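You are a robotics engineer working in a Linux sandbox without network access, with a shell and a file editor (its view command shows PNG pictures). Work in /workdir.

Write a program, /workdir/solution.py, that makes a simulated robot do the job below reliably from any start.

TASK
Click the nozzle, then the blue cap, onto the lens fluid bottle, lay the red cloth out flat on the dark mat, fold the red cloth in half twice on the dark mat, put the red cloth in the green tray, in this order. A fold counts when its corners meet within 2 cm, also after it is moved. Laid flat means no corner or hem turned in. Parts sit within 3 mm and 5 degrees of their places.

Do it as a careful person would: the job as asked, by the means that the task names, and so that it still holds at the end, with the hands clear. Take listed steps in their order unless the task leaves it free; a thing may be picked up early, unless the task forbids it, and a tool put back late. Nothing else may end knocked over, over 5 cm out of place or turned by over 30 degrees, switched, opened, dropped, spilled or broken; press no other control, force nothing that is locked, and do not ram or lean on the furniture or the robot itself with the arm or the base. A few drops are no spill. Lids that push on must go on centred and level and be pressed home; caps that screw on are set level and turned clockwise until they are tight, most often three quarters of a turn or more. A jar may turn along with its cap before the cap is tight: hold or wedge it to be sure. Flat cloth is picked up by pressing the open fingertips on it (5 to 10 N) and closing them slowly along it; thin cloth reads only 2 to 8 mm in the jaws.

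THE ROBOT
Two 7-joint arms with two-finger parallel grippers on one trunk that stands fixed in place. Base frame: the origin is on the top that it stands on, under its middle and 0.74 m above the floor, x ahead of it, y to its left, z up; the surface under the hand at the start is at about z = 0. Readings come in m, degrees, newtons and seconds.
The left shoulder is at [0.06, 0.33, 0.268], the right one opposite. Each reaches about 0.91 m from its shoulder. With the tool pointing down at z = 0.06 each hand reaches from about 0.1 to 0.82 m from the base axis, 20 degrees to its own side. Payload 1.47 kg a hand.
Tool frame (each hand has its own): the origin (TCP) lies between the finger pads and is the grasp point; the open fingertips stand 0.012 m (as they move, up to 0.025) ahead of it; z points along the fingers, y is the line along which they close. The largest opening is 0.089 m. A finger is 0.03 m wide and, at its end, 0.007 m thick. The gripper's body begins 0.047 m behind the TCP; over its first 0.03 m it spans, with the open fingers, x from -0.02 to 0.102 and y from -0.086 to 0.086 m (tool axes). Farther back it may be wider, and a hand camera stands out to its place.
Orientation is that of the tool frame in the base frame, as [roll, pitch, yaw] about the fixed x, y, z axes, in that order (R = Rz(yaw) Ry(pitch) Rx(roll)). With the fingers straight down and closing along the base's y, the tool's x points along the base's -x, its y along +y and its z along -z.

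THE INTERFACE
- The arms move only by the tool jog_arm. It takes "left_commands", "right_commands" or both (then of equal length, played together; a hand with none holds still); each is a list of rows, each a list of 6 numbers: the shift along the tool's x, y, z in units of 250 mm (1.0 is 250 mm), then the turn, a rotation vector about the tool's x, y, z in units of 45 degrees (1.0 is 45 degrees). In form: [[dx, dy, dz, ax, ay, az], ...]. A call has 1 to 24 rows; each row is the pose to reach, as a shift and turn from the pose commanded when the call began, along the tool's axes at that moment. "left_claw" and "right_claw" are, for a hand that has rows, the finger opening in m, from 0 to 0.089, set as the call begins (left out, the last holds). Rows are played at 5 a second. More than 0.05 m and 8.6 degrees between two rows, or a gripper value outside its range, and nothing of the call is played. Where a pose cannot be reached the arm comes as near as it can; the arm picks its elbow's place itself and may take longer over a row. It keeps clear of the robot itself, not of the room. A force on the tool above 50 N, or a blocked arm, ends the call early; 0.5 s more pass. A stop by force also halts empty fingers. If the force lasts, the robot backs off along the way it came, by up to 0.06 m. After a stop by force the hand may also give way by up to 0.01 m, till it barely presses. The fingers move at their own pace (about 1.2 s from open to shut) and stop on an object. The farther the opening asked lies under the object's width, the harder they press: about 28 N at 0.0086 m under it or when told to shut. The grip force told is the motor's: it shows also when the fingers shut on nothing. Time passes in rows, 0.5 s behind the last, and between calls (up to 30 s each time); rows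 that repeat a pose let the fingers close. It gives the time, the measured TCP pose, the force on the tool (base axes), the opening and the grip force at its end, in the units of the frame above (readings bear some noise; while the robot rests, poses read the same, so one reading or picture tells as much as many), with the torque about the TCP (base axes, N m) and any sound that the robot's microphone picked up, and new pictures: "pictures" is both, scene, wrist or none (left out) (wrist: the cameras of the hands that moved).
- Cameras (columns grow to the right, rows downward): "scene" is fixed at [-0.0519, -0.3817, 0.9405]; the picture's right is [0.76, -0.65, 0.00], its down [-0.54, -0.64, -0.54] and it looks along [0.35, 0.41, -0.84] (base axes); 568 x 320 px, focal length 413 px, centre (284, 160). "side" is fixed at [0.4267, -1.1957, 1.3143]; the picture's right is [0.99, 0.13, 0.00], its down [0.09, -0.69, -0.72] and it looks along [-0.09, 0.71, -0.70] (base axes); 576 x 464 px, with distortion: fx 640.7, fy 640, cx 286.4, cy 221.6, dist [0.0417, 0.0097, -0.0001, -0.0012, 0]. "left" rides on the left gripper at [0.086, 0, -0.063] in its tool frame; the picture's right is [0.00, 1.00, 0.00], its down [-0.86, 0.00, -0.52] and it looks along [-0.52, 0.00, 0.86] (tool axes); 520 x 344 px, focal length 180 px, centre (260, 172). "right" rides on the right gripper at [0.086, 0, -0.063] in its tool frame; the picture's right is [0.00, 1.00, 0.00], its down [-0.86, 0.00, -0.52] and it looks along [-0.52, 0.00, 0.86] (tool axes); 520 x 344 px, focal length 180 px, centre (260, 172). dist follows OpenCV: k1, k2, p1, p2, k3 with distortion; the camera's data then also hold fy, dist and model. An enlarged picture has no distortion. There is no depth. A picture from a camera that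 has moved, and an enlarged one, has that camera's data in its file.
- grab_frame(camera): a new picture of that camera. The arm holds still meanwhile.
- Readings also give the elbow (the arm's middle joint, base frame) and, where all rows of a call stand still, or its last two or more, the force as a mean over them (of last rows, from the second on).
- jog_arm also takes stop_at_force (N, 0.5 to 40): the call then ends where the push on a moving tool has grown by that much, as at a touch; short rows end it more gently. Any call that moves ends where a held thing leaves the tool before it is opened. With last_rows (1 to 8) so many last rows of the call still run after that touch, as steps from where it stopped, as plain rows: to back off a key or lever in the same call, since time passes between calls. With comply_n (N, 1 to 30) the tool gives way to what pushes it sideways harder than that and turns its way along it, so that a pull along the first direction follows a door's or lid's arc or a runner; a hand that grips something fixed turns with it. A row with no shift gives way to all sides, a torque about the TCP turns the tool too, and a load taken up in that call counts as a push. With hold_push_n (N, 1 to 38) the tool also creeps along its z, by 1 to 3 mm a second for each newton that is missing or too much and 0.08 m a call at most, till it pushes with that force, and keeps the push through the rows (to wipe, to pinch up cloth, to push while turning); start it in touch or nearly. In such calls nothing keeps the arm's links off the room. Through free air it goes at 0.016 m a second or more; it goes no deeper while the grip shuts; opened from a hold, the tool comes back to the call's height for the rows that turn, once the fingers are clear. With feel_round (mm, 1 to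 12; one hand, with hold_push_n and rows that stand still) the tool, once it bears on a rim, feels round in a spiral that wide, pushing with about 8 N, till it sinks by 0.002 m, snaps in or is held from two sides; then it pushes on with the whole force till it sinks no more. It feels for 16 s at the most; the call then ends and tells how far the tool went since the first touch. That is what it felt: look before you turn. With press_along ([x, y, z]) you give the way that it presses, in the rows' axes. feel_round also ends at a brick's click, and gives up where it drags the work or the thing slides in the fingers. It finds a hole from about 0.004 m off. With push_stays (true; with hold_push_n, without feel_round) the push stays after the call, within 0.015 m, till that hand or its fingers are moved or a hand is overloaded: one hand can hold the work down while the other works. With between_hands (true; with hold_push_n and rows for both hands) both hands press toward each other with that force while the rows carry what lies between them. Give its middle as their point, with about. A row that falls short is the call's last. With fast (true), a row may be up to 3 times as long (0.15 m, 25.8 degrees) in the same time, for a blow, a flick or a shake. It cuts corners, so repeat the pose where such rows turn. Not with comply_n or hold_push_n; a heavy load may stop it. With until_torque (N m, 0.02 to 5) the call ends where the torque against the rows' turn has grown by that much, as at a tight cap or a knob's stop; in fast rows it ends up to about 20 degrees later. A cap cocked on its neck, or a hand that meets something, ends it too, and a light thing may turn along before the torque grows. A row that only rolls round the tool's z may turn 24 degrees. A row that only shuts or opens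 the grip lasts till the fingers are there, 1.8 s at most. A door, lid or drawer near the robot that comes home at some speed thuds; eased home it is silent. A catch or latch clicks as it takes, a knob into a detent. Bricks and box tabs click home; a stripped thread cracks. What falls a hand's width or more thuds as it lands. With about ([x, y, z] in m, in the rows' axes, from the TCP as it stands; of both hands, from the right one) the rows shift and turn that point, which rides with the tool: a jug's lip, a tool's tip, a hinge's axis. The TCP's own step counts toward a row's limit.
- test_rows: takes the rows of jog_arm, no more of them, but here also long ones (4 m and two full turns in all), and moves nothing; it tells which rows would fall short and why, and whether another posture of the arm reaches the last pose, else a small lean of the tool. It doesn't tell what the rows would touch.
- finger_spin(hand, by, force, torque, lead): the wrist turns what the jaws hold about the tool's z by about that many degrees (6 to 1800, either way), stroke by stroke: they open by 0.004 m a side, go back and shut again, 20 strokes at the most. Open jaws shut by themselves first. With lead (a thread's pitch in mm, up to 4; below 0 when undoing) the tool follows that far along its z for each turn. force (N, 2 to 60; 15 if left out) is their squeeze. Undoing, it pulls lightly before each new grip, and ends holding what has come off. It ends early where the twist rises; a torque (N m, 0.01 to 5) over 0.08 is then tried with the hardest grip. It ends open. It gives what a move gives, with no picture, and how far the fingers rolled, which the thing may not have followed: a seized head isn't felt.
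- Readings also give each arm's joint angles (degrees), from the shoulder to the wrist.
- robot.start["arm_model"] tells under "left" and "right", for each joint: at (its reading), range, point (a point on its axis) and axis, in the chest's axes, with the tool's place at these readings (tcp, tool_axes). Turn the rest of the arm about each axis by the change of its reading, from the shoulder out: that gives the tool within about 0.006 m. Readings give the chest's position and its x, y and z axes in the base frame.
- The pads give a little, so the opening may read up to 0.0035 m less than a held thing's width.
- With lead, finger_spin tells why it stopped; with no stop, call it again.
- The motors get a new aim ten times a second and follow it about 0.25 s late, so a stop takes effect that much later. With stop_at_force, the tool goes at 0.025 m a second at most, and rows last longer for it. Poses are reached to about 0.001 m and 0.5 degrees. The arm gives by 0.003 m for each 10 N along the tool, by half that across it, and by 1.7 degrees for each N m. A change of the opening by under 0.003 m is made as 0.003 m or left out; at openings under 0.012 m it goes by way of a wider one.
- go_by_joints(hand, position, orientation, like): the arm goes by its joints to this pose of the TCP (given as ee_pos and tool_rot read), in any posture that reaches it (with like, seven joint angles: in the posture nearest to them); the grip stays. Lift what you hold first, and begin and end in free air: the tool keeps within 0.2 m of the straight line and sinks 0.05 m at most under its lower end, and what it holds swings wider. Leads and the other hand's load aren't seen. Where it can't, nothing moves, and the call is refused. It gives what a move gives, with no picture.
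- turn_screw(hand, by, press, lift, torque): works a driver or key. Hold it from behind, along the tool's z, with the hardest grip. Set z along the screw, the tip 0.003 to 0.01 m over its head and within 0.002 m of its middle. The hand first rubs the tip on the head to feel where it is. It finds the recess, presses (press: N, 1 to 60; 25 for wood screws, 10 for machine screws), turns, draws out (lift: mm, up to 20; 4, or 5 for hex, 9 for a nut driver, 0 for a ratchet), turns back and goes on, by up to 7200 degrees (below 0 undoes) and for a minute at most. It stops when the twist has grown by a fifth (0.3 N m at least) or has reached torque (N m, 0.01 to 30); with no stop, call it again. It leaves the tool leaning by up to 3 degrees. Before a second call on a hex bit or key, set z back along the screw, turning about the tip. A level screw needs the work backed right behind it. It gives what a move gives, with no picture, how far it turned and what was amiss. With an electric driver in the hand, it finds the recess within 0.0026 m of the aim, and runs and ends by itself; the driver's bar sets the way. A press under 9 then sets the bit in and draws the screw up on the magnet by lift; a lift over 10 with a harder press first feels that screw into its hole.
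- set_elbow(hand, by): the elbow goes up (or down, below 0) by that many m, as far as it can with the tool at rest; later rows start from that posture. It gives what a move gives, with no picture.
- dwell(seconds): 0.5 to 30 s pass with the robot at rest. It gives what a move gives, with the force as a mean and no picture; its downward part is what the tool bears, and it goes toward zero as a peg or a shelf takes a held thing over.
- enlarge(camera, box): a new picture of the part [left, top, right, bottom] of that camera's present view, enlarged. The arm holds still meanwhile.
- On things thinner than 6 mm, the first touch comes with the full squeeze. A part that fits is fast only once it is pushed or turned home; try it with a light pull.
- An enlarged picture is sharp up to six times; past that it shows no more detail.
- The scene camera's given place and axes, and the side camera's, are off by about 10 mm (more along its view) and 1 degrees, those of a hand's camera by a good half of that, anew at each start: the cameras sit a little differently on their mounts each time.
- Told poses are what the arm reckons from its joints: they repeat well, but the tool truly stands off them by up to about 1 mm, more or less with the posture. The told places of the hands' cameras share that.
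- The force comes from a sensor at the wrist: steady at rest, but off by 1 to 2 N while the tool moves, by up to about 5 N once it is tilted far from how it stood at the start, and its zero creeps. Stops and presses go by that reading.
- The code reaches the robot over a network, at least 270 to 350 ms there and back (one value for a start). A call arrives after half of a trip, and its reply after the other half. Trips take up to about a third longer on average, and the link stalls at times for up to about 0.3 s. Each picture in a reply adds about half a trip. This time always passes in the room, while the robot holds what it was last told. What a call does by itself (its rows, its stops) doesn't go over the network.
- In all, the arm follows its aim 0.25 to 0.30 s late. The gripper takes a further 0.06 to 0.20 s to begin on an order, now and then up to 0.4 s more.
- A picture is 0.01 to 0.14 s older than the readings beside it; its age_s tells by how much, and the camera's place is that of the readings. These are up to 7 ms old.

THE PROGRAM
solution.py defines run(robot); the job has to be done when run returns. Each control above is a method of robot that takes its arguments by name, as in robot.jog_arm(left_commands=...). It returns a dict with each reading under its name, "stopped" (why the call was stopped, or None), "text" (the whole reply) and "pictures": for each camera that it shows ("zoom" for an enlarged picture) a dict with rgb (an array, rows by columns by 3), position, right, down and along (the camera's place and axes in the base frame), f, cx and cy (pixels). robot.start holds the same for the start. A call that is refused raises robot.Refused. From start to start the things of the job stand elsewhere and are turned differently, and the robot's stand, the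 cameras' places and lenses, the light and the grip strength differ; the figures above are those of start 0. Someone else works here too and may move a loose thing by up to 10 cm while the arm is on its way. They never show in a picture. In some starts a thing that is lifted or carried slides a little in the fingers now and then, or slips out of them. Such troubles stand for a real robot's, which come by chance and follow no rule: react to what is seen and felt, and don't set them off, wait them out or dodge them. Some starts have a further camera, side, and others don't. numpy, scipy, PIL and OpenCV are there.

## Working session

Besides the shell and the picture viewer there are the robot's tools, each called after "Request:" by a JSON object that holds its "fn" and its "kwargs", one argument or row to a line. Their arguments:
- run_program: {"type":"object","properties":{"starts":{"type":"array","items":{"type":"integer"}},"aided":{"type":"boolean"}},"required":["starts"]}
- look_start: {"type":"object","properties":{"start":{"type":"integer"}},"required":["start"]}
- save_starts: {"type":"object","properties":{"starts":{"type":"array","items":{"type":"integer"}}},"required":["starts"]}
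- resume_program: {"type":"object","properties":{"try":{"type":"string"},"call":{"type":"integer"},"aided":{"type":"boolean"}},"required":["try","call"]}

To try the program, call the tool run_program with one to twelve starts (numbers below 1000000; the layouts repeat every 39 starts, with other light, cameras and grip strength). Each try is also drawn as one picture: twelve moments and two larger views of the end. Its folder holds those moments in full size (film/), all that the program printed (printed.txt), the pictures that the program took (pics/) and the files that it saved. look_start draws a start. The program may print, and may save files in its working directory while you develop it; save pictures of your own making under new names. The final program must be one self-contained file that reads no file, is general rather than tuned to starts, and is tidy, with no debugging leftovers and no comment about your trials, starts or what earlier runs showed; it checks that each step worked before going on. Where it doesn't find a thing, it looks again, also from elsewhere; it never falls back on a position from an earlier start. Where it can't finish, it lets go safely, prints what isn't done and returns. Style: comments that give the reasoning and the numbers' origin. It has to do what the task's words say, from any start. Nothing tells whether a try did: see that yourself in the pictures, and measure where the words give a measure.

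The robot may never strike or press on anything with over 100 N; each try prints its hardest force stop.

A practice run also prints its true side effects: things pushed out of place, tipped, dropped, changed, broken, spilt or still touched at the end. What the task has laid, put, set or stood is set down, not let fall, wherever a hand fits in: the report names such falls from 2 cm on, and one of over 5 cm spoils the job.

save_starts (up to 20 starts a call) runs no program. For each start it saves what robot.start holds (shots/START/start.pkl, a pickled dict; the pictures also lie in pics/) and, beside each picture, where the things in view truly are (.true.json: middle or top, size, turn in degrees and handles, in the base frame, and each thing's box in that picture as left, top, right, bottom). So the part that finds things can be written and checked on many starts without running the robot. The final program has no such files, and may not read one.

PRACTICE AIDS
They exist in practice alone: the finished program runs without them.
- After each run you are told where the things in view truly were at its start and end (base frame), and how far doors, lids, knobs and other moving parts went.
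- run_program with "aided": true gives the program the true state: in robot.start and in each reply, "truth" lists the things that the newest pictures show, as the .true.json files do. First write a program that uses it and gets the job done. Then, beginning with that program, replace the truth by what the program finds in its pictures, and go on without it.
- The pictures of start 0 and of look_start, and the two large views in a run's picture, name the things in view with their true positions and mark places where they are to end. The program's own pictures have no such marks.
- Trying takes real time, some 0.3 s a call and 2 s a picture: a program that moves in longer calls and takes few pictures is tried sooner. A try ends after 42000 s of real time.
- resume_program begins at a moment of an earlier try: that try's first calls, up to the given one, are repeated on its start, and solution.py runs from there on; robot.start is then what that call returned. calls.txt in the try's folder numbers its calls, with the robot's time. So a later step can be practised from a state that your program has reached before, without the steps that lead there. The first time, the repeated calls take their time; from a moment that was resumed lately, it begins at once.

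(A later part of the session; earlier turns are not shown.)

```bash
cd /workdir && cat build.sh && wc -l dev/*.py solution.py
```

```text
#!/bin/sh
cd /workdir; f=""; for p in "$@"; do f="$f dev/$p.py"; done; cat $f > solution.py; python3 -m py_compile solution.py
    37 dev/aid.py
    27 dev/aid2.py
    19 dev/aid3.py
   243 dev/assemble.py
   118 dev/bench.py
   176 dev/cloth.py
   123 dev/clothsee.py
    40 dev/devtools.py
    23 dev/e1.py
    24 dev/e2.py
    24 dev/e3.py
    18 dev/e4.py
   284 dev/flatten.py
   173 dev/fold.py
    86 dev/fold2x.py
    92 dev/lib0.py
   210 dev/motion.py
   410 dev/old_cloth.py
    34 dev/r10.py
    17 dev/r11.py
    46 dev/r12.py
     9 dev/r13.py
     3 dev/r6.py
     9 dev/r7.py
    22 dev/r8.py
    43 dev/r9.py
    21 dev/res.py
    69 dev/space.py
    98 dev/things.py
   212 dev/vision.py
    37 dev/x1.py
    18 dev/x2.py
    34 dev/x3.py
    56 dev/x4.py
   133 dev/x5.py
   110 dev/x6.py
    69 dev/x7.py
    34 dev/xbase.py
  1141 solution.py
  4342 total
```

```bash
cd /workdir && cat dev/motion.py dev/vision.py
```

```text
import itertools

import cv2
import numpy as np
from scipy import ndimage, optimize
from scipy.spatial.transform import Rotation

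HANDS = ("left", "right")
OTHER = {"left": "right", "right": "left"}
SHOULDER = {"left": np.array([0.06, 0.33, 0.268]), "right": np.array([0.06, -0.33, 0.268])}
ROW_TIME = 0.2      # rows are played at 5 a second
MAX_ROWS = 24       # rows in one call
OPEN = 0.089        # largest opening of the jaws


class Failed(Exception):
    """A step did not work; the message says which."""


def unit(v):
    v = np.asarray(v, float)
    return v / max(np.linalg.norm(v), 1e-12)


def dist(a, b):
    return float(np.linalg.norm(np.subtract(a, b)))


def azimuth(v):
    return float(np.degrees(np.arctan2(v[1], v[0])))


def heading(degrees):
    return np.array([np.cos(np.radians(degrees)), np.sin(np.radians(degrees))])


def left_of(v):
    return np.array([-v[1], v[0]])


def wrap(degrees, period=360.0):
    return (degrees + period / 2) % period - period / 2


class Pose:
    """A pose of the tool: the TCP, the azimuth of the camera's side (yaw), and a lean.

    The yaw is not wrapped, so it also says which way round the wrist has to turn. The lean is a
    level vector, in degrees, toward which the fingers point away from straight down.
    """

    def __init__(self, xy, z, yaw, lean=(0.0, 0.0)):
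        self.p = np.array([xy[0], xy[1], z], float)
        self.yaw = float(yaw)
        self.lean = np.array(lean, float)

    @property
    def xy(self):
        return self.p[:2]

    @property
    def z(self):
        return self.p[2]

    @property
    def R(self):
        tip = Rotation.from_rotvec([self.lean[1], -self.lean[0], 0.0], degrees=True)
        return (tip * Rotation.from_euler("xyz", [180, 0, self.yaw], degrees=True)).as_matrix()

    @staticmethod
    def from_matrix(p, R, yaw_near):
        lean = unit(R[:2, 2]) * np.degrees(np.arccos(np.clip(-R[2, 2], -1, 1)))
        upright = Rotation.from_rotvec([-lean[1], lean[0], 0.0], degrees=True).as_matrix() @ R
        return Pose(p, p[2], yaw_near + wrap(azimuth(upright[:, 0]) - yaw_near), lean)

    def but(self, xy=None, z=None, yaw=None, lean=None):
        return Pose(self.xy if xy is None else xy, self.z if z is None else z,
                    self.yaw if yaw is None else yaw, self.lean if lean is None else lean)

    def toward(self, other, t):
        p = self.p + (other.p - self.p) * t
        return Pose(p, p[2], self.yaw + (other.yaw - self.yaw) * t,
                    self.lean + (other.lean - self.lean) * t)


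def arm_azimuth(hand, xy):
    return azimuth(np.asarray(xy)[:2] - SHOULDER[hand][:2])


def arm_radius(hand, xy):
    return dist(np.asarray(xy)[:2], SHOULDER[hand][:2])


def wrist_yaw(hand, xy, yaw, period=360.0):
    """The equal of this yaw that leaves the last joint nearest the middle of its range."""
    middle = arm_azimuth(hand, xy)
    return middle + wrap(yaw - middle, period)


def stretch(hand, pose):
    """Distance from shoulder to wrist centre (arm model: 0.247 m up the tool, 0.076 m inward)."""
    along = pose.R[:, 2]
    flange = pose.p - 0.247 * along - SHOULDER[hand]
    return float(np.linalg.norm(flange - 0.076 * unit(flange - along * (flange @ along))))


def within_reach(hand, pose):
    """The pose, leant outward or inward as far as the arm needs.

    By the arm model the wrist can be 0.135 to 0.649 m from the shoulder; these limits leave some bend.
    """
    outward = heading(arm_azimuth(hand, pose.xy)) * (1 if stretch(hand, pose) > 0.4 else -1)
    for lean in range(0, 70, 2):
        leant = pose.but(lean=pose.lean + outward * lean)
        if 0.155 < stretch(hand, leant) < 0.62:
            break
    return leant


class Arms:
    """The robot's two arms, moved in base coordinates."""

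    def __init__(self, robot):
        self.robot = robot
        self.reading = robot.start
        self.aim = {hand: self.measured(hand) for hand in HANDS}
        self.pushed = set()
        self.snaps = 0

    def note(self, reply):
        if "left_ee_pos" in reply:
            self.reading = reply
            self.snaps += reply["text"].count("snap")
        return reply

    def measured(self, hand):
        p = np.array(self.reading[hand + "_ee_pos"], float)
        R = Rotation.from_euler("xyz", self.reading[hand + "_tool_rot"], degrees=True).as_matrix()
        # The last joint tells which turn the wrist is on; the two arms are mirror images.
        joint = self.reading[hand + "_joint angles"][6]
        return Pose.from_matrix(p, R, arm_azimuth(hand, p) + (joint if hand == "left" else -joint))

    def opening(self, hand):
        return self.reading[hand + "_grip_width"]

    def force(self, hand):
        return np.array(self.reading[hand + "_contact_force"], float)

    def rows(self, hand, poses):
        p, R = self.aim[hand].p, self.aim[hand].R
        return [[*map(float, R.T @ (pose.p - p) / 0.25),
                 *map(float, Rotation.from_matrix(R.T @ pose.R).as_rotvec(degrees=True) / 45)]
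                for pose in poses]

    def play(self, paths, claw=None, **options):
        """Play equally long lists of poses, one a row. True if they were all reached."""
        for first in range(0, len(next(iter(paths.values()))), MAX_ROWS):
            call = dict(options)
            for hand, path in paths.items():
                call[hand + "_commands"] = self.rows(hand, path[first:first + MAX_ROWS])
                if claw is not None and first == 0:
                    call[hand + "_claw"] = float(claw[hand] if isinstance(claw, dict) else claw)
            reply = self.note(self.robot.jog_arm(**call))
            cut = bool(reply["stopped"]) or "out of reach" in reply["text"]
            for hand, path in paths.items():
                # A held push leaves the commanded pose deeper than the tool, by an untold amount;
                # the two agree again once the tool has been moved into free air.
                last = path[first:first + MAX_ROWS][-1]
                if "hold_push_n" in options:
                    self.pushed.add(hand)
                    last = self.measured(hand)
                elif hand in self.pushed and last.z > self.aim[hand].z + 0.01:
                    self.pushed.remove(hand)
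                    last = self.measured(hand)
                self.aim[hand] = self.measured(hand) if cut else last
            if cut:
                return False
        return True

    def move(self, goals, speed=0.22, turn=40.0, rest=0, **options):
        """Go through poses (a pose or a list for each hand) in straight lines, the hands in step."""
        goals = {hand: goal if isinstance(goal, list) else [goal] for hand, goal in goals.items()}
        paths = {hand: [self.aim[hand]] for hand in goals}
        for leg in zip(*goals.values()):
            starts = [path[-1] for path in paths.values()]
            seconds = max(max(dist(a.p, b.p) / speed, (abs(a.yaw - b.yaw) + dist(a.lean, b.lean)) / turn)
                          for a, b in zip(starts, leg))
            count = max(1, int(np.ceil(seconds / ROW_TIME)))
            for path, a, b in zip(paths.values(), starts, leg):
                path += [a.toward(b, step / count) for step in range(1, count + 1)]
        return self.play({hand: path[1:] + path[-1:] * rest for hand, path in paths.items()}, **options)

    def swing(self, hand, pose):
        """Go through free air by the joints, to the posture with the elbow straight up.

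        Left to themselves over many moves, the elbows wander outward until they meet a wall.
        """
        side = 1 if hand == "right" else -1
        bearing, radius = arm_azimuth(hand, pose.xy), arm_radius(hand, pose.xy)
        # Shoulder, elbow and wrist pitch need only be rough; these hold for a hand held high.
        like = [side * bearing, 170 * (radius - 0.47), 0, 195 - 190 * radius, 0, 75, side * (bearing - pose.yaw)]
        turn = Rotation.from_matrix(pose.R).as_euler("xyz", degrees=True)
        reply = self.note(self.robot.go_by_joints(hand=hand, position=pose.p.tolist(), orientation=turn.tolist(),
                                                  like=[float(angle) for angle in like]))
        self.aim[hand] = self.measured(hand)
        self.pushed.discard(hand)
        return not reply["stopped"]

    def stay(self, hands, rows=1, **options):
        return self.play({hand: [self.aim[hand]] * rows for hand in hands}, **options)

CAMERA_IN_TOOL = np.array([0.086, 0.0, -0.063])


class Picture:
    """A picture and its camera; the mount's error (turn, then shift, in camera axes) is taken out."""

    def __init__(self, data, mount=np.zeros(6)):
        self.data = data
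        self.rgb = data["rgb"]
        told = np.stack([data["right"], data["down"], data["along"]], axis=1).astype(float)
        told = Rotation.from_matrix(told).as_matrix()
        self.axes = told @ Rotation.from_rotvec(mount[:3]).as_matrix()
        self.position = np.asarray(data["position"], float) + told @ mount[3:]
        self.f = float(data["f"])
        # The told centre counts from the picture's edge, array indices from the first pixel's middle.
        self.centre = np.array([data["cx"], data["cy"]], float) - 0.5

    def project(self, points):
        local = (np.asarray(points, float) - self.position) @ self.axes
        return self.centre + self.f * local[..., :2] / np.maximum(local[..., 2:], 1e-4)

    def ray(self, pixels):
        flat = (np.asarray(pixels, float) - self.centre) / self.f
        return np.concatenate([flat, np.ones_like(flat[..., :1])], axis=-1) @ self.axes.T

    def on_plane(self, pixels, z):
        """Where the rays of these pixels meet the level plane at height z (x and y)."""
        ray = self.ray(pixels)
        return self.position[:2] + ray[..., :2] * (z - self.position[2]) / ray[..., 2:]

    def shows(self, pixels, margin=1):
        height, width = self.rgb.shape[:2]
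        return ((pixels[..., 0] >= margin) & (pixels[..., 0] <= width - 1 - margin)
                & (pixels[..., 1] >= margin) & (pixels[..., 1] <= height - 1 - margin))

    def clear_of_fingers(self, pixels):
        """False for the wedge low in a hand camera's view that the open fingers can cover."""
        flat = (pixels - self.centre) / self.f
        u, v = np.abs(flat[..., 0]), flat[..., 1]
        return (v < 0.19) | ((u < 0.33) & (v < 0.6))

    def sample(self, pixels):
        """Colours (floats) at these pixels; black outside the picture."""
        shape = pixels.shape[:-1]
        flat = pixels.reshape(-1, 2)
        planes = [ndimage.map_coordinates(self.rgb[..., k], [flat[:, 1], flat[:, 0]], order=1, output=float)
                  for k in range(3)]
        return np.stack(planes, axis=-1).reshape(*shape, 3)


def at_height(xy, z):
    xy = np.asarray(xy, float)
    return np.concatenate([xy, np.full_like(xy[..., :1], z)], axis=-1)


class Plan:
    """A picture redrawn as seen from straight above, for things at height z; columns run along x."""

    def __init__(self, picture, low, high, step, z=0.0):
        self.low, self.step = np.asarray(low, float), step
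        x, y = np.meshgrid(np.arange(low[0], high[0], step), np.arange(low[1], high[1], step))
        pixels = picture.project(at_height(np.stack([x, y], axis=-1), z))
        self.seen = picture.shows(pixels) & picture.clear_of_fingers(pixels)
        self.rgb = cv2.remap(picture.rgb.astype(np.float32), pixels.astype(np.float32), None, cv2.INTER_LINEAR)

    def place(self, cells):
        return self.low + np.asarray(cells, float) * self.step

    def cell(self, xy):
        return (np.asarray(xy, float) - self.low) / self.step

    def sample(self, grid):
        """Colours at a two-dimensional grid of places."""
        return cv2.remap(self.rgb, self.cell(grid).astype(np.float32), None, cv2.INTER_LINEAR)


def camera_over(hand, xy, height, yaw, lean=15.0):
    """The pose that puts the hand's camera over xy.

    The camera looks 31 degrees toward the fingers; with a lean of 15 degrees it sees about 29
    degrees to either side of straight down before the picture ends or the fingers begin.
    """
    pose = Pose(xy, height, wrist_yaw(hand, xy, yaw), heading(yaw) * lean)
    p = pose.p - pose.R @ CAMERA_IN_TOOL
    return pose.but(xy=p, z=p[2])


class Rectangle:
    """A rectangle on the table: its middle, the azimuth of its first axis and its two sizes."""

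    def __init__(self, middle, yaw, size):
        self.middle, self.yaw, self.size = np.array(middle, float), float(yaw), np.array(size, float)
        self.axes = np.array([heading(yaw), heading(yaw + 90)])

    @staticmethod
    def around(points):
        middle, size, yaw = cv2.minAreaRect((np.asarray(points) * 1000).astype(np.float32))
        quarter_turns = round(yaw / 90)
        return Rectangle(np.array(middle) / 1000, yaw - 90 * quarter_turns,
                         np.roll(size, quarter_turns) / 1000)

    def corners(self):
        """Counterclockwise."""
        return self.middle + np.array([[1, 1], [-1, 1], [-1, -1], [1, -1]]) * self.size / 2 @ self.axes

    def outside(self, xy):
        """How far a point lies outside (below 0: inside)."""
        over = np.abs((np.asarray(xy) - self.middle) @ self.axes.T) - self.size / 2
        return np.linalg.norm(np.maximum(over, 0), axis=-1) + np.minimum(over.max(axis=-1), 0)


def warmth(rgb):
    """Red against blue, free of brightness: about 0.1 on the wooden table, below 0 on the mat."""
    return (rgb[..., 0] - rgb[..., 2]) / (rgb.sum(axis=-1) + 10)


def greenness(rgb):
    return (rgb[..., 1] - np.maximum(rgb[..., 0], rgb[..., 2])) / (rgb.sum(axis=-1) + 10)


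def redness(rgb):
    return (rgb[..., 0] - np.maximum(rgb[..., 1], rgb[..., 2])) / (rgb.sum(axis=-1) + 10)


def disc(radius):
    return cv2.getStructuringElement(cv2.MORPH_ELLIPSE, (2 * radius + 1, 2 * radius + 1))


def blobs(mask):
    """The connected parts of a mask, the largest first."""
    count, labels, stats, _ = cv2.connectedComponentsWithStats(mask.astype(np.uint8), connectivity=4)
    for label in 1 + np.argsort(-stats[1:, cv2.CC_STAT_AREA]):
        yield labels == label


def outline(mask):
    contours, _ = cv2.findContours(mask.astype(np.uint8), cv2.RETR_EXTERNAL, cv2.CHAIN_APPROX_NONE)
    return max(contours, key=len)[:, 0].astype(float)


def find_mat(pictures):
    """The mat, roughly: the largest patch in front of the robot that is both dark and cool."""
    plans = [Plan(picture, (0.05, -0.35), (0.75, 0.65), 0.004) for picture in pictures]
    votes = np.zeros(plans[0].seen.shape)
    for plan in plans:
        rgb = cv2.GaussianBlur(plan.rgb, (0, 0), 1)
        plain = plan.seen & (greenness(rgb) < 0.05) & (redness(rgb) < 0.15)
        level = np.clip(128 + 500 * warmth(rgb), 0, 255).astype(np.uint8)
        cool = level <= cv2.threshold(level[plain], 0, 255, cv2.THRESH_OTSU)[0]
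        dark = rgb.mean(axis=-1) < 1.8 * np.median(rgb.mean(axis=-1)[plain & cool])
        votes += np.where(plain & cool & dark, 1, -1) * plan.seen
    patch = next(blobs(cv2.morphologyEx((votes > 0).astype(np.uint8), cv2.MORPH_OPEN, disc(5))), None)
    if patch is None or patch.sum() * 0.004 ** 2 < 0.08:
        return None
    return Rectangle.around(plans[0].place(outline(patch)))


def mat_edge_pixels(picture, mat, reach):
    """Pixels on the mat's four edges, searched up to `reach` to either side of where they should be."""
    corners, pixels, sides = mat.corners(), [], []
    offsets = np.arange(-reach - 0.008, reach + 0.008, 0.0005)
    for side in range(4):
        a, b = corners[side], corners[(side + 1) % 4]
        outward = -left_of(unit(b - a))
        for share in np.linspace(0.04, 0.96, 36):
            line = picture.project(at_height(a + (b - a) * share + offsets[:, None] * outward, 0.0))
            if not np.all(picture.shows(line, 3) & picture.clear_of_fingers(line)):
                continue
            rgb = picture.sample(line)
            inner, outer = rgb[:8].mean(axis=0), rgb[-8:].mean(axis=0)
            if not 0.08 < warmth(outer) - warmth(inner) < 0.3 or outer.sum() < 1.15 * inner.sum():
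                continue
            # The edge is where the colour has gone half the way from the mat's to the table's.
            part = (rgb - inner) @ (outer - inner) / np.sum((outer - inner) ** 2)
            k = int(np.argmax(part > 0.5))
            if np.abs(rgb - inner - part[:, None] * (outer - inner)).max() > 0.2 * np.linalg.norm(outer - inner) \
                    or part[k:].min() < 0.45 or k == 0:
                continue
            pixels.append(line[k - 1] + (line[k] - line[k - 1]) * (0.5 - part[k - 1]) / (part[k] - part[k - 1]))
            sides.append(side)
    return np.reshape(pixels, (-1, 2)), np.array(sides, int)


def calibrate(views, mat):
    """Fit both hand cameras' mount errors, and the mat, to the mat's edges in (hand, picture) views.

    Seen with the wrist turned different ways, the edges only agree when the mounts are right.
    Returns the mounts, the mat and the typical error in pixels.
    """
    def unpack(x):
        return {"left": x[:6], "right": x[6:12]}, Rectangle(x[12:14], np.degrees(x[14]), x[15:17])

    def residuals(x, edges):
        mounts, rectangle = unpack(x)
        # The mounts are told to be good to some 0.6 degrees and 6 mm.
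        parts = [x[:12] / np.tile([0.01, 0.01, 0.01, 0.006, 0.006, 0.006], 2)]
        for (hand, data), (pixels, sides) in zip(views, edges):
            ends = Picture(data, mounts[hand]).project(at_height(rectangle.corners(), 0.0))
            along = np.roll(ends, -1, axis=0) - ends
            across = along[:, ::-1] * [1, -1] / np.linalg.norm(along, axis=1, keepdims=True)
            parts.append(np.sum((pixels - ends[sides]) * across[sides], axis=1) / 0.4)
        return np.concatenate(parts)

    x = np.concatenate([np.zeros(12), mat.middle, [np.radians(mat.yaw)], mat.size])
    for reach in (0.025, 0.008, 0.003):
        mounts, mat = unpack(x)
        edges = [mat_edge_pixels(Picture(data, mounts[hand]), mat, reach) for hand, data in views]
        fit = optimize.least_squares(residuals, x, args=(edges,), loss="soft_l1", x_scale=0.01)
        x = fit.x
    mounts, mat = unpack(x)
    return mounts, mat, float(np.median(np.abs(fit.fun[12:])) * 0.4) if len(fit.fun) > 150 else np.inf
```

```bash
cd /workdir && cat dev/space.py dev/things.py dev/bench.py
```

```text
def body(hand, pose):
    """Balls (x, y, z, radius) that cover the arm at this pose, with its elbow up.

    The hand's sizes are those told for the gripper and its camera; upper arm (0.298 m) and forearm
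    (0.351 m) come from the arm model.
    """
    R, shoulder = pose.R, SHOULDER[hand]
    own = np.array([[0, 0, 0.005, 0.025], [0, 0.055, -0.055, 0.032], [0, -0.055, -0.055, 0.032],
                    [0.075, 0.025, -0.075, 0.035], [0.075, -0.025, -0.075, 0.035],
                    [0, 0, -0.09, 0.05], [0, 0, -0.14, 0.05], [0, 0, -0.19, 0.05], [0, 0, -0.25, 0.055]])
    flange = pose.p - 0.247 * R[:, 2] - shoulder
    wrist = flange - 0.076 * unit(flange - R[:, 2] * (flange @ R[:, 2]))
    span = np.linalg.norm(wrist)
    along = (0.298 ** 2 - 0.351 ** 2 + span ** 2) / (2 * span)
    up = unit(np.array([0, 0, span ** 2]) - wrist * wrist[2])
    elbow = wrist / span * along + up * np.sqrt(max(0.298 ** 2 - along ** 2, 0))
    links = np.vstack([np.linspace(wrist, elbow, 7), np.linspace(elbow, 0 * elbow, 6)[1:]]) + shoulder
    return np.vstack([np.c_[pose.p + own[:, :3] @ R.T, own[:, 3]], np.c_[links, np.full(len(links), 0.06)]])


def gap(balls, others):
    between = np.linalg.norm(balls[:, None, :3] - others[None, :, :3], axis=2)
    return float((between - balls[:, None, 3] - others[None, :, 3]).min())


def post(xy, height, radius):
    return np.array([[xy[0], xy[1], z, radius] for z in np.arange(0, height + 0.001, radius)])


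class Room:
    """What is known of the table: the mat, the tray and the places of the small things."""

    def __init__(self):
        self.mat = self.tray = None
        self.things = {}

    def before_wall(self, balls):
        """A wall stands 10 cm behind the mat, and further right a window sill juts out to 6 cm."""
        free = np.where(balls[:, 1] - balls[:, 3] < self.mat.middle[1] - 0.1, 0.055, 0.085)
        return float((self.mat.middle[0] + self.mat.size[0] / 2 + free - balls[:, 0] - balls[:, 3]).min())

    def off_wall(self, hand, pose):
        """The pose, leant back about the fingertips as far as the arm's reach and the wall ask for."""
        for lean in range(0, 36, 3):
            leant = within_reach(hand, pose.but(lean=pose.lean + (lean, 0)))
            leant = leant.but(xy=pose.xy - FINGERTIP * (leant.R - pose.R)[:2, 2])
            if self.before_wall(body(hand, leant)) > 0.003:
                break
        return leant

    def arm_room(self, hand, pose):
        """How far, in m, an arm at this pose is from the ends of its joints, the wall and the robot's posts."""
        own = body(hand, pose)
        return min(0.645 - stretch(hand, pose), stretch(hand, pose) - 0.138,
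                   (168 - abs(pose.yaw - arm_azimuth(hand, pose.xy))) / 1000, self.before_wall(own),
                   gap(own[:9], np.vstack([post((0, 0), 0.3, 0.035), post(SHOULDER[hand], 0.27, 0.065)])))

    def margin(self, poses):
        """The least room, in m, that hands at work on the cloth have at these poses; below 0 they can't be there."""
        balls = {hand: body(hand, pose) for hand, pose in poses.items()}
        room = [gap(*balls.values())] if len(balls) == 2 else []
        for hand, pose in poses.items():
            room += [self.arm_room(hand, pose), arm_radius(hand, pose.xy) - 0.15,
                     gap(balls[hand], post(self.things["bottle"], 0.08, 0.026)) - 0.01]
            if pose.z < 0.055:
                room.append(abs(self.tray.outside(pose.xy)) - 0.025)
        return min(room)


class Part:
    """A small round part, given by (height, radius) pairs up its side."""

    def __init__(self, name, profile):
        self.name, self.profile = name, np.array(profile)
        self.radius, self.height = self.profile[:, 1].max(), self.profile[-1, 0]
        self.rim = self.profile[self.profile[:, 1] == self.radius][-1, 0]

    def silhouette(self, picture, foot, axis=(0, 0, 1)):
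        """Pixels on the part's outline, with its foot and axis so, and the outward direction at each."""
        a = unit(np.cross(axis, (0.3, 0.9, 0.2)))
        ring = np.array([heading(angle) for angle in range(0, 360, 8)]) @ [a, np.cross(axis, a)]
        rings = np.array([picture.project(foot + height * np.asarray(axis) + radius * ring) for height, radius in self.profile])
        low = rings.min(axis=(0, 1))
        scale = 300 / np.ptp(rings, axis=(0, 1)).max()
        canvas = np.zeros((310, 310), np.uint8)
        for pair in zip(rings, rings[1:]):
            cv2.fillConvexPoly(canvas, cv2.convexHull(np.rint((np.vstack(pair) - low) * scale + 4).astype(np.int32)), 1)
        line = ndimage.gaussian_filter1d(outline(canvas), 2, axis=0, mode="wrap")
        along = (np.roll(line, -2, axis=0) - np.roll(line, 2, axis=0))[::8]
        return (line[::8] - 4) / scale + low, along[:, ::-1] * (-1, 1) / np.linalg.norm(along, axis=1, keepdims=True)

    def match(self, picture, foot, reach, axis=(0, 0, 1)):
        """Shift the part level, by up to `reach`, till its outline lies on edges of the picture.

        Returns the foot's place and the share of the outline that has an edge under it.
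        """
        foot, light = np.array(foot, float), np.log(picture.rgb.astype(np.float32) + 12)
        for span in (reach, 0.002, 0.0006):
            pixels, normals = self.silhouette(picture, foot, axis)
            middle = picture.project(foot + self.rim / 2 * np.asarray(axis))
            per_metre = picture.f / dist(foot, picture.position)
            step = span * per_metre / 14
            blurred = cv2.GaussianBlur(light, (0, 0), max(0.6 * step, 1.0))
            shifts = np.mgrid[-14:15, -14:15].reshape(2, -1).T * step
            across = normals * max(step, 0.0004 * per_metre)
            inner, outer = (cv2.remap(blurred, (pixels + shifts[:, None] + side * across).astype(np.float32), None,
                                      cv2.INTER_LINEAR, borderMode=cv2.BORDER_REPLICATE) for side in (-1, 1))
            contrast = np.linalg.norm(inner - outer, axis=-1)
            best = np.argmax(np.sqrt(np.minimum(contrast, 1.0)).mean(axis=1))
            z = foot[2] + self.rim / 2 * axis[2]
            foot[:2] += picture.on_plane(middle + shifts[best], z) - picture.on_plane(middle, z)
        return foot, float(np.mean(contrast[best] > 0.12))


BOTTLE = Part("bottle", [(0.001, 0.024), (0.057, 0.024), (0.065, 0.016), (0.066, 0.008), (0.074, 0.008)])
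NOZZLE = Part("nozzle", [(0, 0.0135), (0.0125, 0.0135), (0.013, 0.008), (0.019, 0.008), (0.0195, 0.0035), (0.028, 0.003)])
CAP = Part("blue cap", [(0, 0.012), (0.0193, 0.012), (0.02, 0.0113)])
TRAY_SIZE, TRAY_HEIGHT = 0.222, 0.022
# The feet of the robot's arms and of its camera mast: place, radius and height.
FEET = [(SHOULDER[hand][:2], radius, height) for hand in HANDS for radius, height in ((0.066, 0.03), (0.052, 0.27))] \
    + [(np.zeros(2), 0.058, 0.05)]


def blueness(rgb):
    return (rgb[..., 2] - rgb[..., :2].max(axis=-1)) / (rgb.sum(axis=-1) + 10)


def spot_part(picture, part, mat):
    """Rough places of patches on the work table with the part's colour and size, the likeliest first."""
    plan = Plan(picture, (-0.08, mat.middle[1] - 0.61), mat.middle + (0.27, 0.3), 0.002, part.rim)
    rgb, free = cv2.GaussianBlur(plan.rgb, (0, 0), 0.6), plan.seen.copy()
    sight = plan.place(np.moveaxis(np.indices(free.shape)[::-1], 0, -1)) - picture.position[:2]
    for xy, radius, height in FEET:
        for z in np.linspace(0, height, 12):
            passing = picture.position[:2] + sight * (picture.position[2] - z) / (picture.position[2] - part.rim)
            free &= np.linalg.norm(passing - xy, axis=-1) > radius
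    if not free.any():
        return []
    mask = blueness(rgb) > 0.13
    if part is not CAP:
        # White is paler than what lies around it, and less warm than the table.
        pale = rgb.min(axis=-1)
        ground = cv2.morphologyEx(np.where(plan.seen, pale, 255), cv2.MORPH_OPEN, np.ones((37, 37), np.uint8))
        warm = np.percentile(np.where(redness(rgb) < 0.13, warmth(rgb), 0)[free], 85)
        mask = (pale > 1.15 * ground + 5) & (pale > 0.6 * np.percentile(pale[free], 90)) & ~mask \
            & (warmth(rgb) < warm - 0.045) & (greenness(rgb) < 0.035)
    mask = ndimage.binary_fill_holes(cv2.morphologyEx((mask & free).astype(np.uint8), cv2.MORPH_CLOSE, disc(1)))
    spots = []
    for blob in itertools.islice(blobs(mask), 25):
        depth = cv2.distanceTransform(blob.astype(np.uint8), cv2.DIST_L2, 5) * plan.step
        thick, wide = depth.max() / part.radius, np.sqrt(blob.sum() / np.pi) * plan.step / part.radius
        if 0.55 < thick < 1.35 and 0.75 < wide < 1.55 and not (cv2.dilate(blob.astype(np.uint8), disc(2)) & ~plan.seen).any():
            spots.append((abs(np.log(thick)) + abs(np.log(wide / 1.05)),
                          plan.place(np.argwhere(depth > 0.85 * depth.max()).mean(axis=0)[::-1])))
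    return [xy for _, xy in sorted(spots, key=lambda spot: spot[0])]


def spot_tray(picture, mat):
    """The rectangle around the largest green patch beside the mat, or None."""
    plan = Plan(picture, (0.1, mat.middle[1] - 0.72), (0.8, mat.middle[1] + 0.1), 0.002, TRAY_HEIGHT)
    green = (greenness(cv2.GaussianBlur(plan.rgb, (0, 0), 0.7)) > 0.03) & plan.seen
    patch = next(blobs(cv2.morphologyEx(green.astype(np.uint8), cv2.MORPH_OPEN, disc(1))), None)
    if patch is None or patch.sum() * plan.step ** 2 < 0.006:
        return None
    return Rectangle.around(plan.place(outline(patch)))

FINGERTIP = 0.025   # nearly shut, the fingertips stand this far ahead of the TCP
CLEAR = 0.20        # at this height the fingers pass over everything on the table
# Views of the table before the robot (hand, place and height of the camera, yaw), each wrist turned three ways.
SURVEY = (("right", (0.36, 0.0), 0.36, -80), ("right", (0.26, -0.03), 0.40, 10), ("right", (0.28, 0.03), 0.42, 100),
          ("left", (0.38, 0.18), 0.45, 0), ("left", (0.36, 0.12), 0.36, -100), ("left", (0.38, 0.25), 0.40, 90))


def by_fingertips(hand, xy, yaw, lean=(0.0, 0.0)):
    """The pose whose shut fingertips touch the table at xy."""
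    pose = within_reach(hand, Pose(xy, FINGERTIP, wrist_yaw(hand, xy, yaw), lean))
    return pose.but(xy=pose.xy - FINGERTIP * pose.R[:2, 2])


def astride(hand, xy, yaw, lean=(0.0, 0.0)):
    """The pose whose open fingertips touch the table to both sides of xy.

    For reach it may only lean along the gap between them, or one finger would stay in the air. It
    then stands on the fingers' rear corners, 15 mm from their middle, so it goes forward for that.
    """
    yaw = wrist_yaw(hand, xy, yaw)
    for more in sorted(range(-39, 40, 3), key=abs):
        pose = Pose(xy + heading(yaw) * np.clip(more / 600, -0.01, 0.01), FINGERTIP, yaw, lean + heading(yaw) * more)
        pose = pose.but(xy=pose.xy - FINGERTIP * pose.R[:2, 2])
        if 0.148 < stretch(hand, pose) < 0.635:
            return pose
    return Pose(xy, FINGERTIP, yaw, lean)


class Bench(Arms):
    """The arms with their cameras, and what they have found out about the table."""

    def __init__(self, robot):
        super().__init__(robot)
        self.room = Room()
        self.mounts = {hand: np.zeros(6) for hand in HANDS}
        # Where a hand waits: high, on its own side, out of the other hand's way and view.
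        self.parking = {"left": Pose((0.26, 0.48), 0.28, 10), "right": Pose((0.33, -0.27), 0.30, 0)}

    def go(self, hand, pose):
        """Take an empty hand to a pose high over the table, with its fingers open."""
        if self.aim[hand].z < CLEAR - 0.01 or self.opening(hand) < OPEN - 0.005:
            self.move({hand: self.aim[hand].but(z=max(CLEAR, self.aim[hand].z))}, claw=OPEN)
        try:
            self.swing(hand, pose)
        except self.robot.Refused:
            self.move({hand: within_reach(hand, pose)}, rest=1)

    def park(self, hand):
        if dist(self.aim[hand].p, self.parking[hand].p) > 0.01:
            self.go(hand, self.parking[hand])

    def picture(self, hand):
        return Picture(self.note(self.robot.grab_frame(camera=hand))["pictures"][hand], self.mounts[hand])

    def close_up(self, hand, picture, points, border=8):
        """An enlarged picture of the part of the present view that holds these points."""
        pixels = picture.project(points)
        low = np.maximum(pixels.min(axis=0) - border, 0)
        high = np.minimum(pixels.max(axis=0) + border, picture.rgb.shape[1::-1])
        box = [int(edge) for edge in (*low, *high)]
        return Picture(self.robot.enlarge(camera=hand, box=box)["pictures"]["zoom"], self.mounts[hand])

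    def look(self, hand, xy, height, yaw):
        self.park(OTHER[hand])
        self.go(hand, camera_over(hand, xy, height, yaw))
        return self.picture(hand)

    def survey(self):
        """Find the mat and the tray, and calibrate both hand cameras on the mat's edges."""
        self.park("left")
        views = []
        for aside in (0.0, -0.06, 0.06):
            for hand, (x, y), height, yaw in SURVEY:
                views.append((hand, self.look(hand, (x, y + aside), height, yaw).data))
            mat = find_mat([Picture(data) for _, data in views])
            if mat is not None:
                mounts, mat, error = calibrate(views, mat)
                LOG("CALIB", error, mat.middle, mat.size, mounts)  #DEV
                if error < 0.6:
                    self.mounts, self.room.mat = mounts, mat
                    self.parking["left"] = Pose((0.26, max(0.48, mat.middle[1] + 0.36)), 0.28, 10)
                    return self.find_tray()
        raise Failed("the dark mat is nowhere in sight")

    def find_tray(self):
        """Look for the tray beside the mat, and measure it from straight above."""
        mat = self.room.mat
        around = mat.middle + (0.1, -0.35) if self.room.tray is None else self.room.tray.middle
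        for turn in (0, 0, -30, 30, 0):
            tray = spot_tray(self.look("right", around, 0.42, turn), mat)
            if tray is None:
                around = around + (-0.06, turn / 200)
            elif dist(tray.middle, around) < 0.07 and np.abs(tray.size - TRAY_SIZE).max() < 0.012:
                self.room.tray = Rectangle(tray.middle, tray.yaw, (TRAY_SIZE, TRAY_SIZE))
                LOG("TRAY", tray.middle, tray.yaw, tray.size, tr(self, "green tray"))  #DEV
                return
            else:
                around = np.minimum(tray.middle, mat.middle + 0.2)
        # With the cloth over its rim the tray can't be measured, and its last place stands.
        if self.room.tray is None:
            raise Failed("the green tray is nowhere in sight")

    def touch(self, hand, pose, thickness=0.012):
        """Lower the hand at this place until the fingertips meet what lies there, no thicker than told."""
        # The force reading wavers while the tool moves, so a stop in mid-air is no touch.
        for _ in range(3):
            self.move({hand: pose.but(z=FINGERTIP - 0.02)}, speed=0.025, stop_at_force=3)
            if self.aim[hand].z < FINGERTIP + thickness:
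                return True
        return False

    def shift(self, hands, by=(0.0, 0.0), up=0.0, **options):
        return self.move({hand: self.aim[hand].but(xy=self.aim[hand].xy + by, z=self.aim[hand].z + up)
                          for hand in hands}, **options)

    def rise(self, hands, z=CLEAR, **options):
        return self.move({hand: within_reach(hand, self.aim[hand].but(z=z)) for hand in hands}, **options)
```

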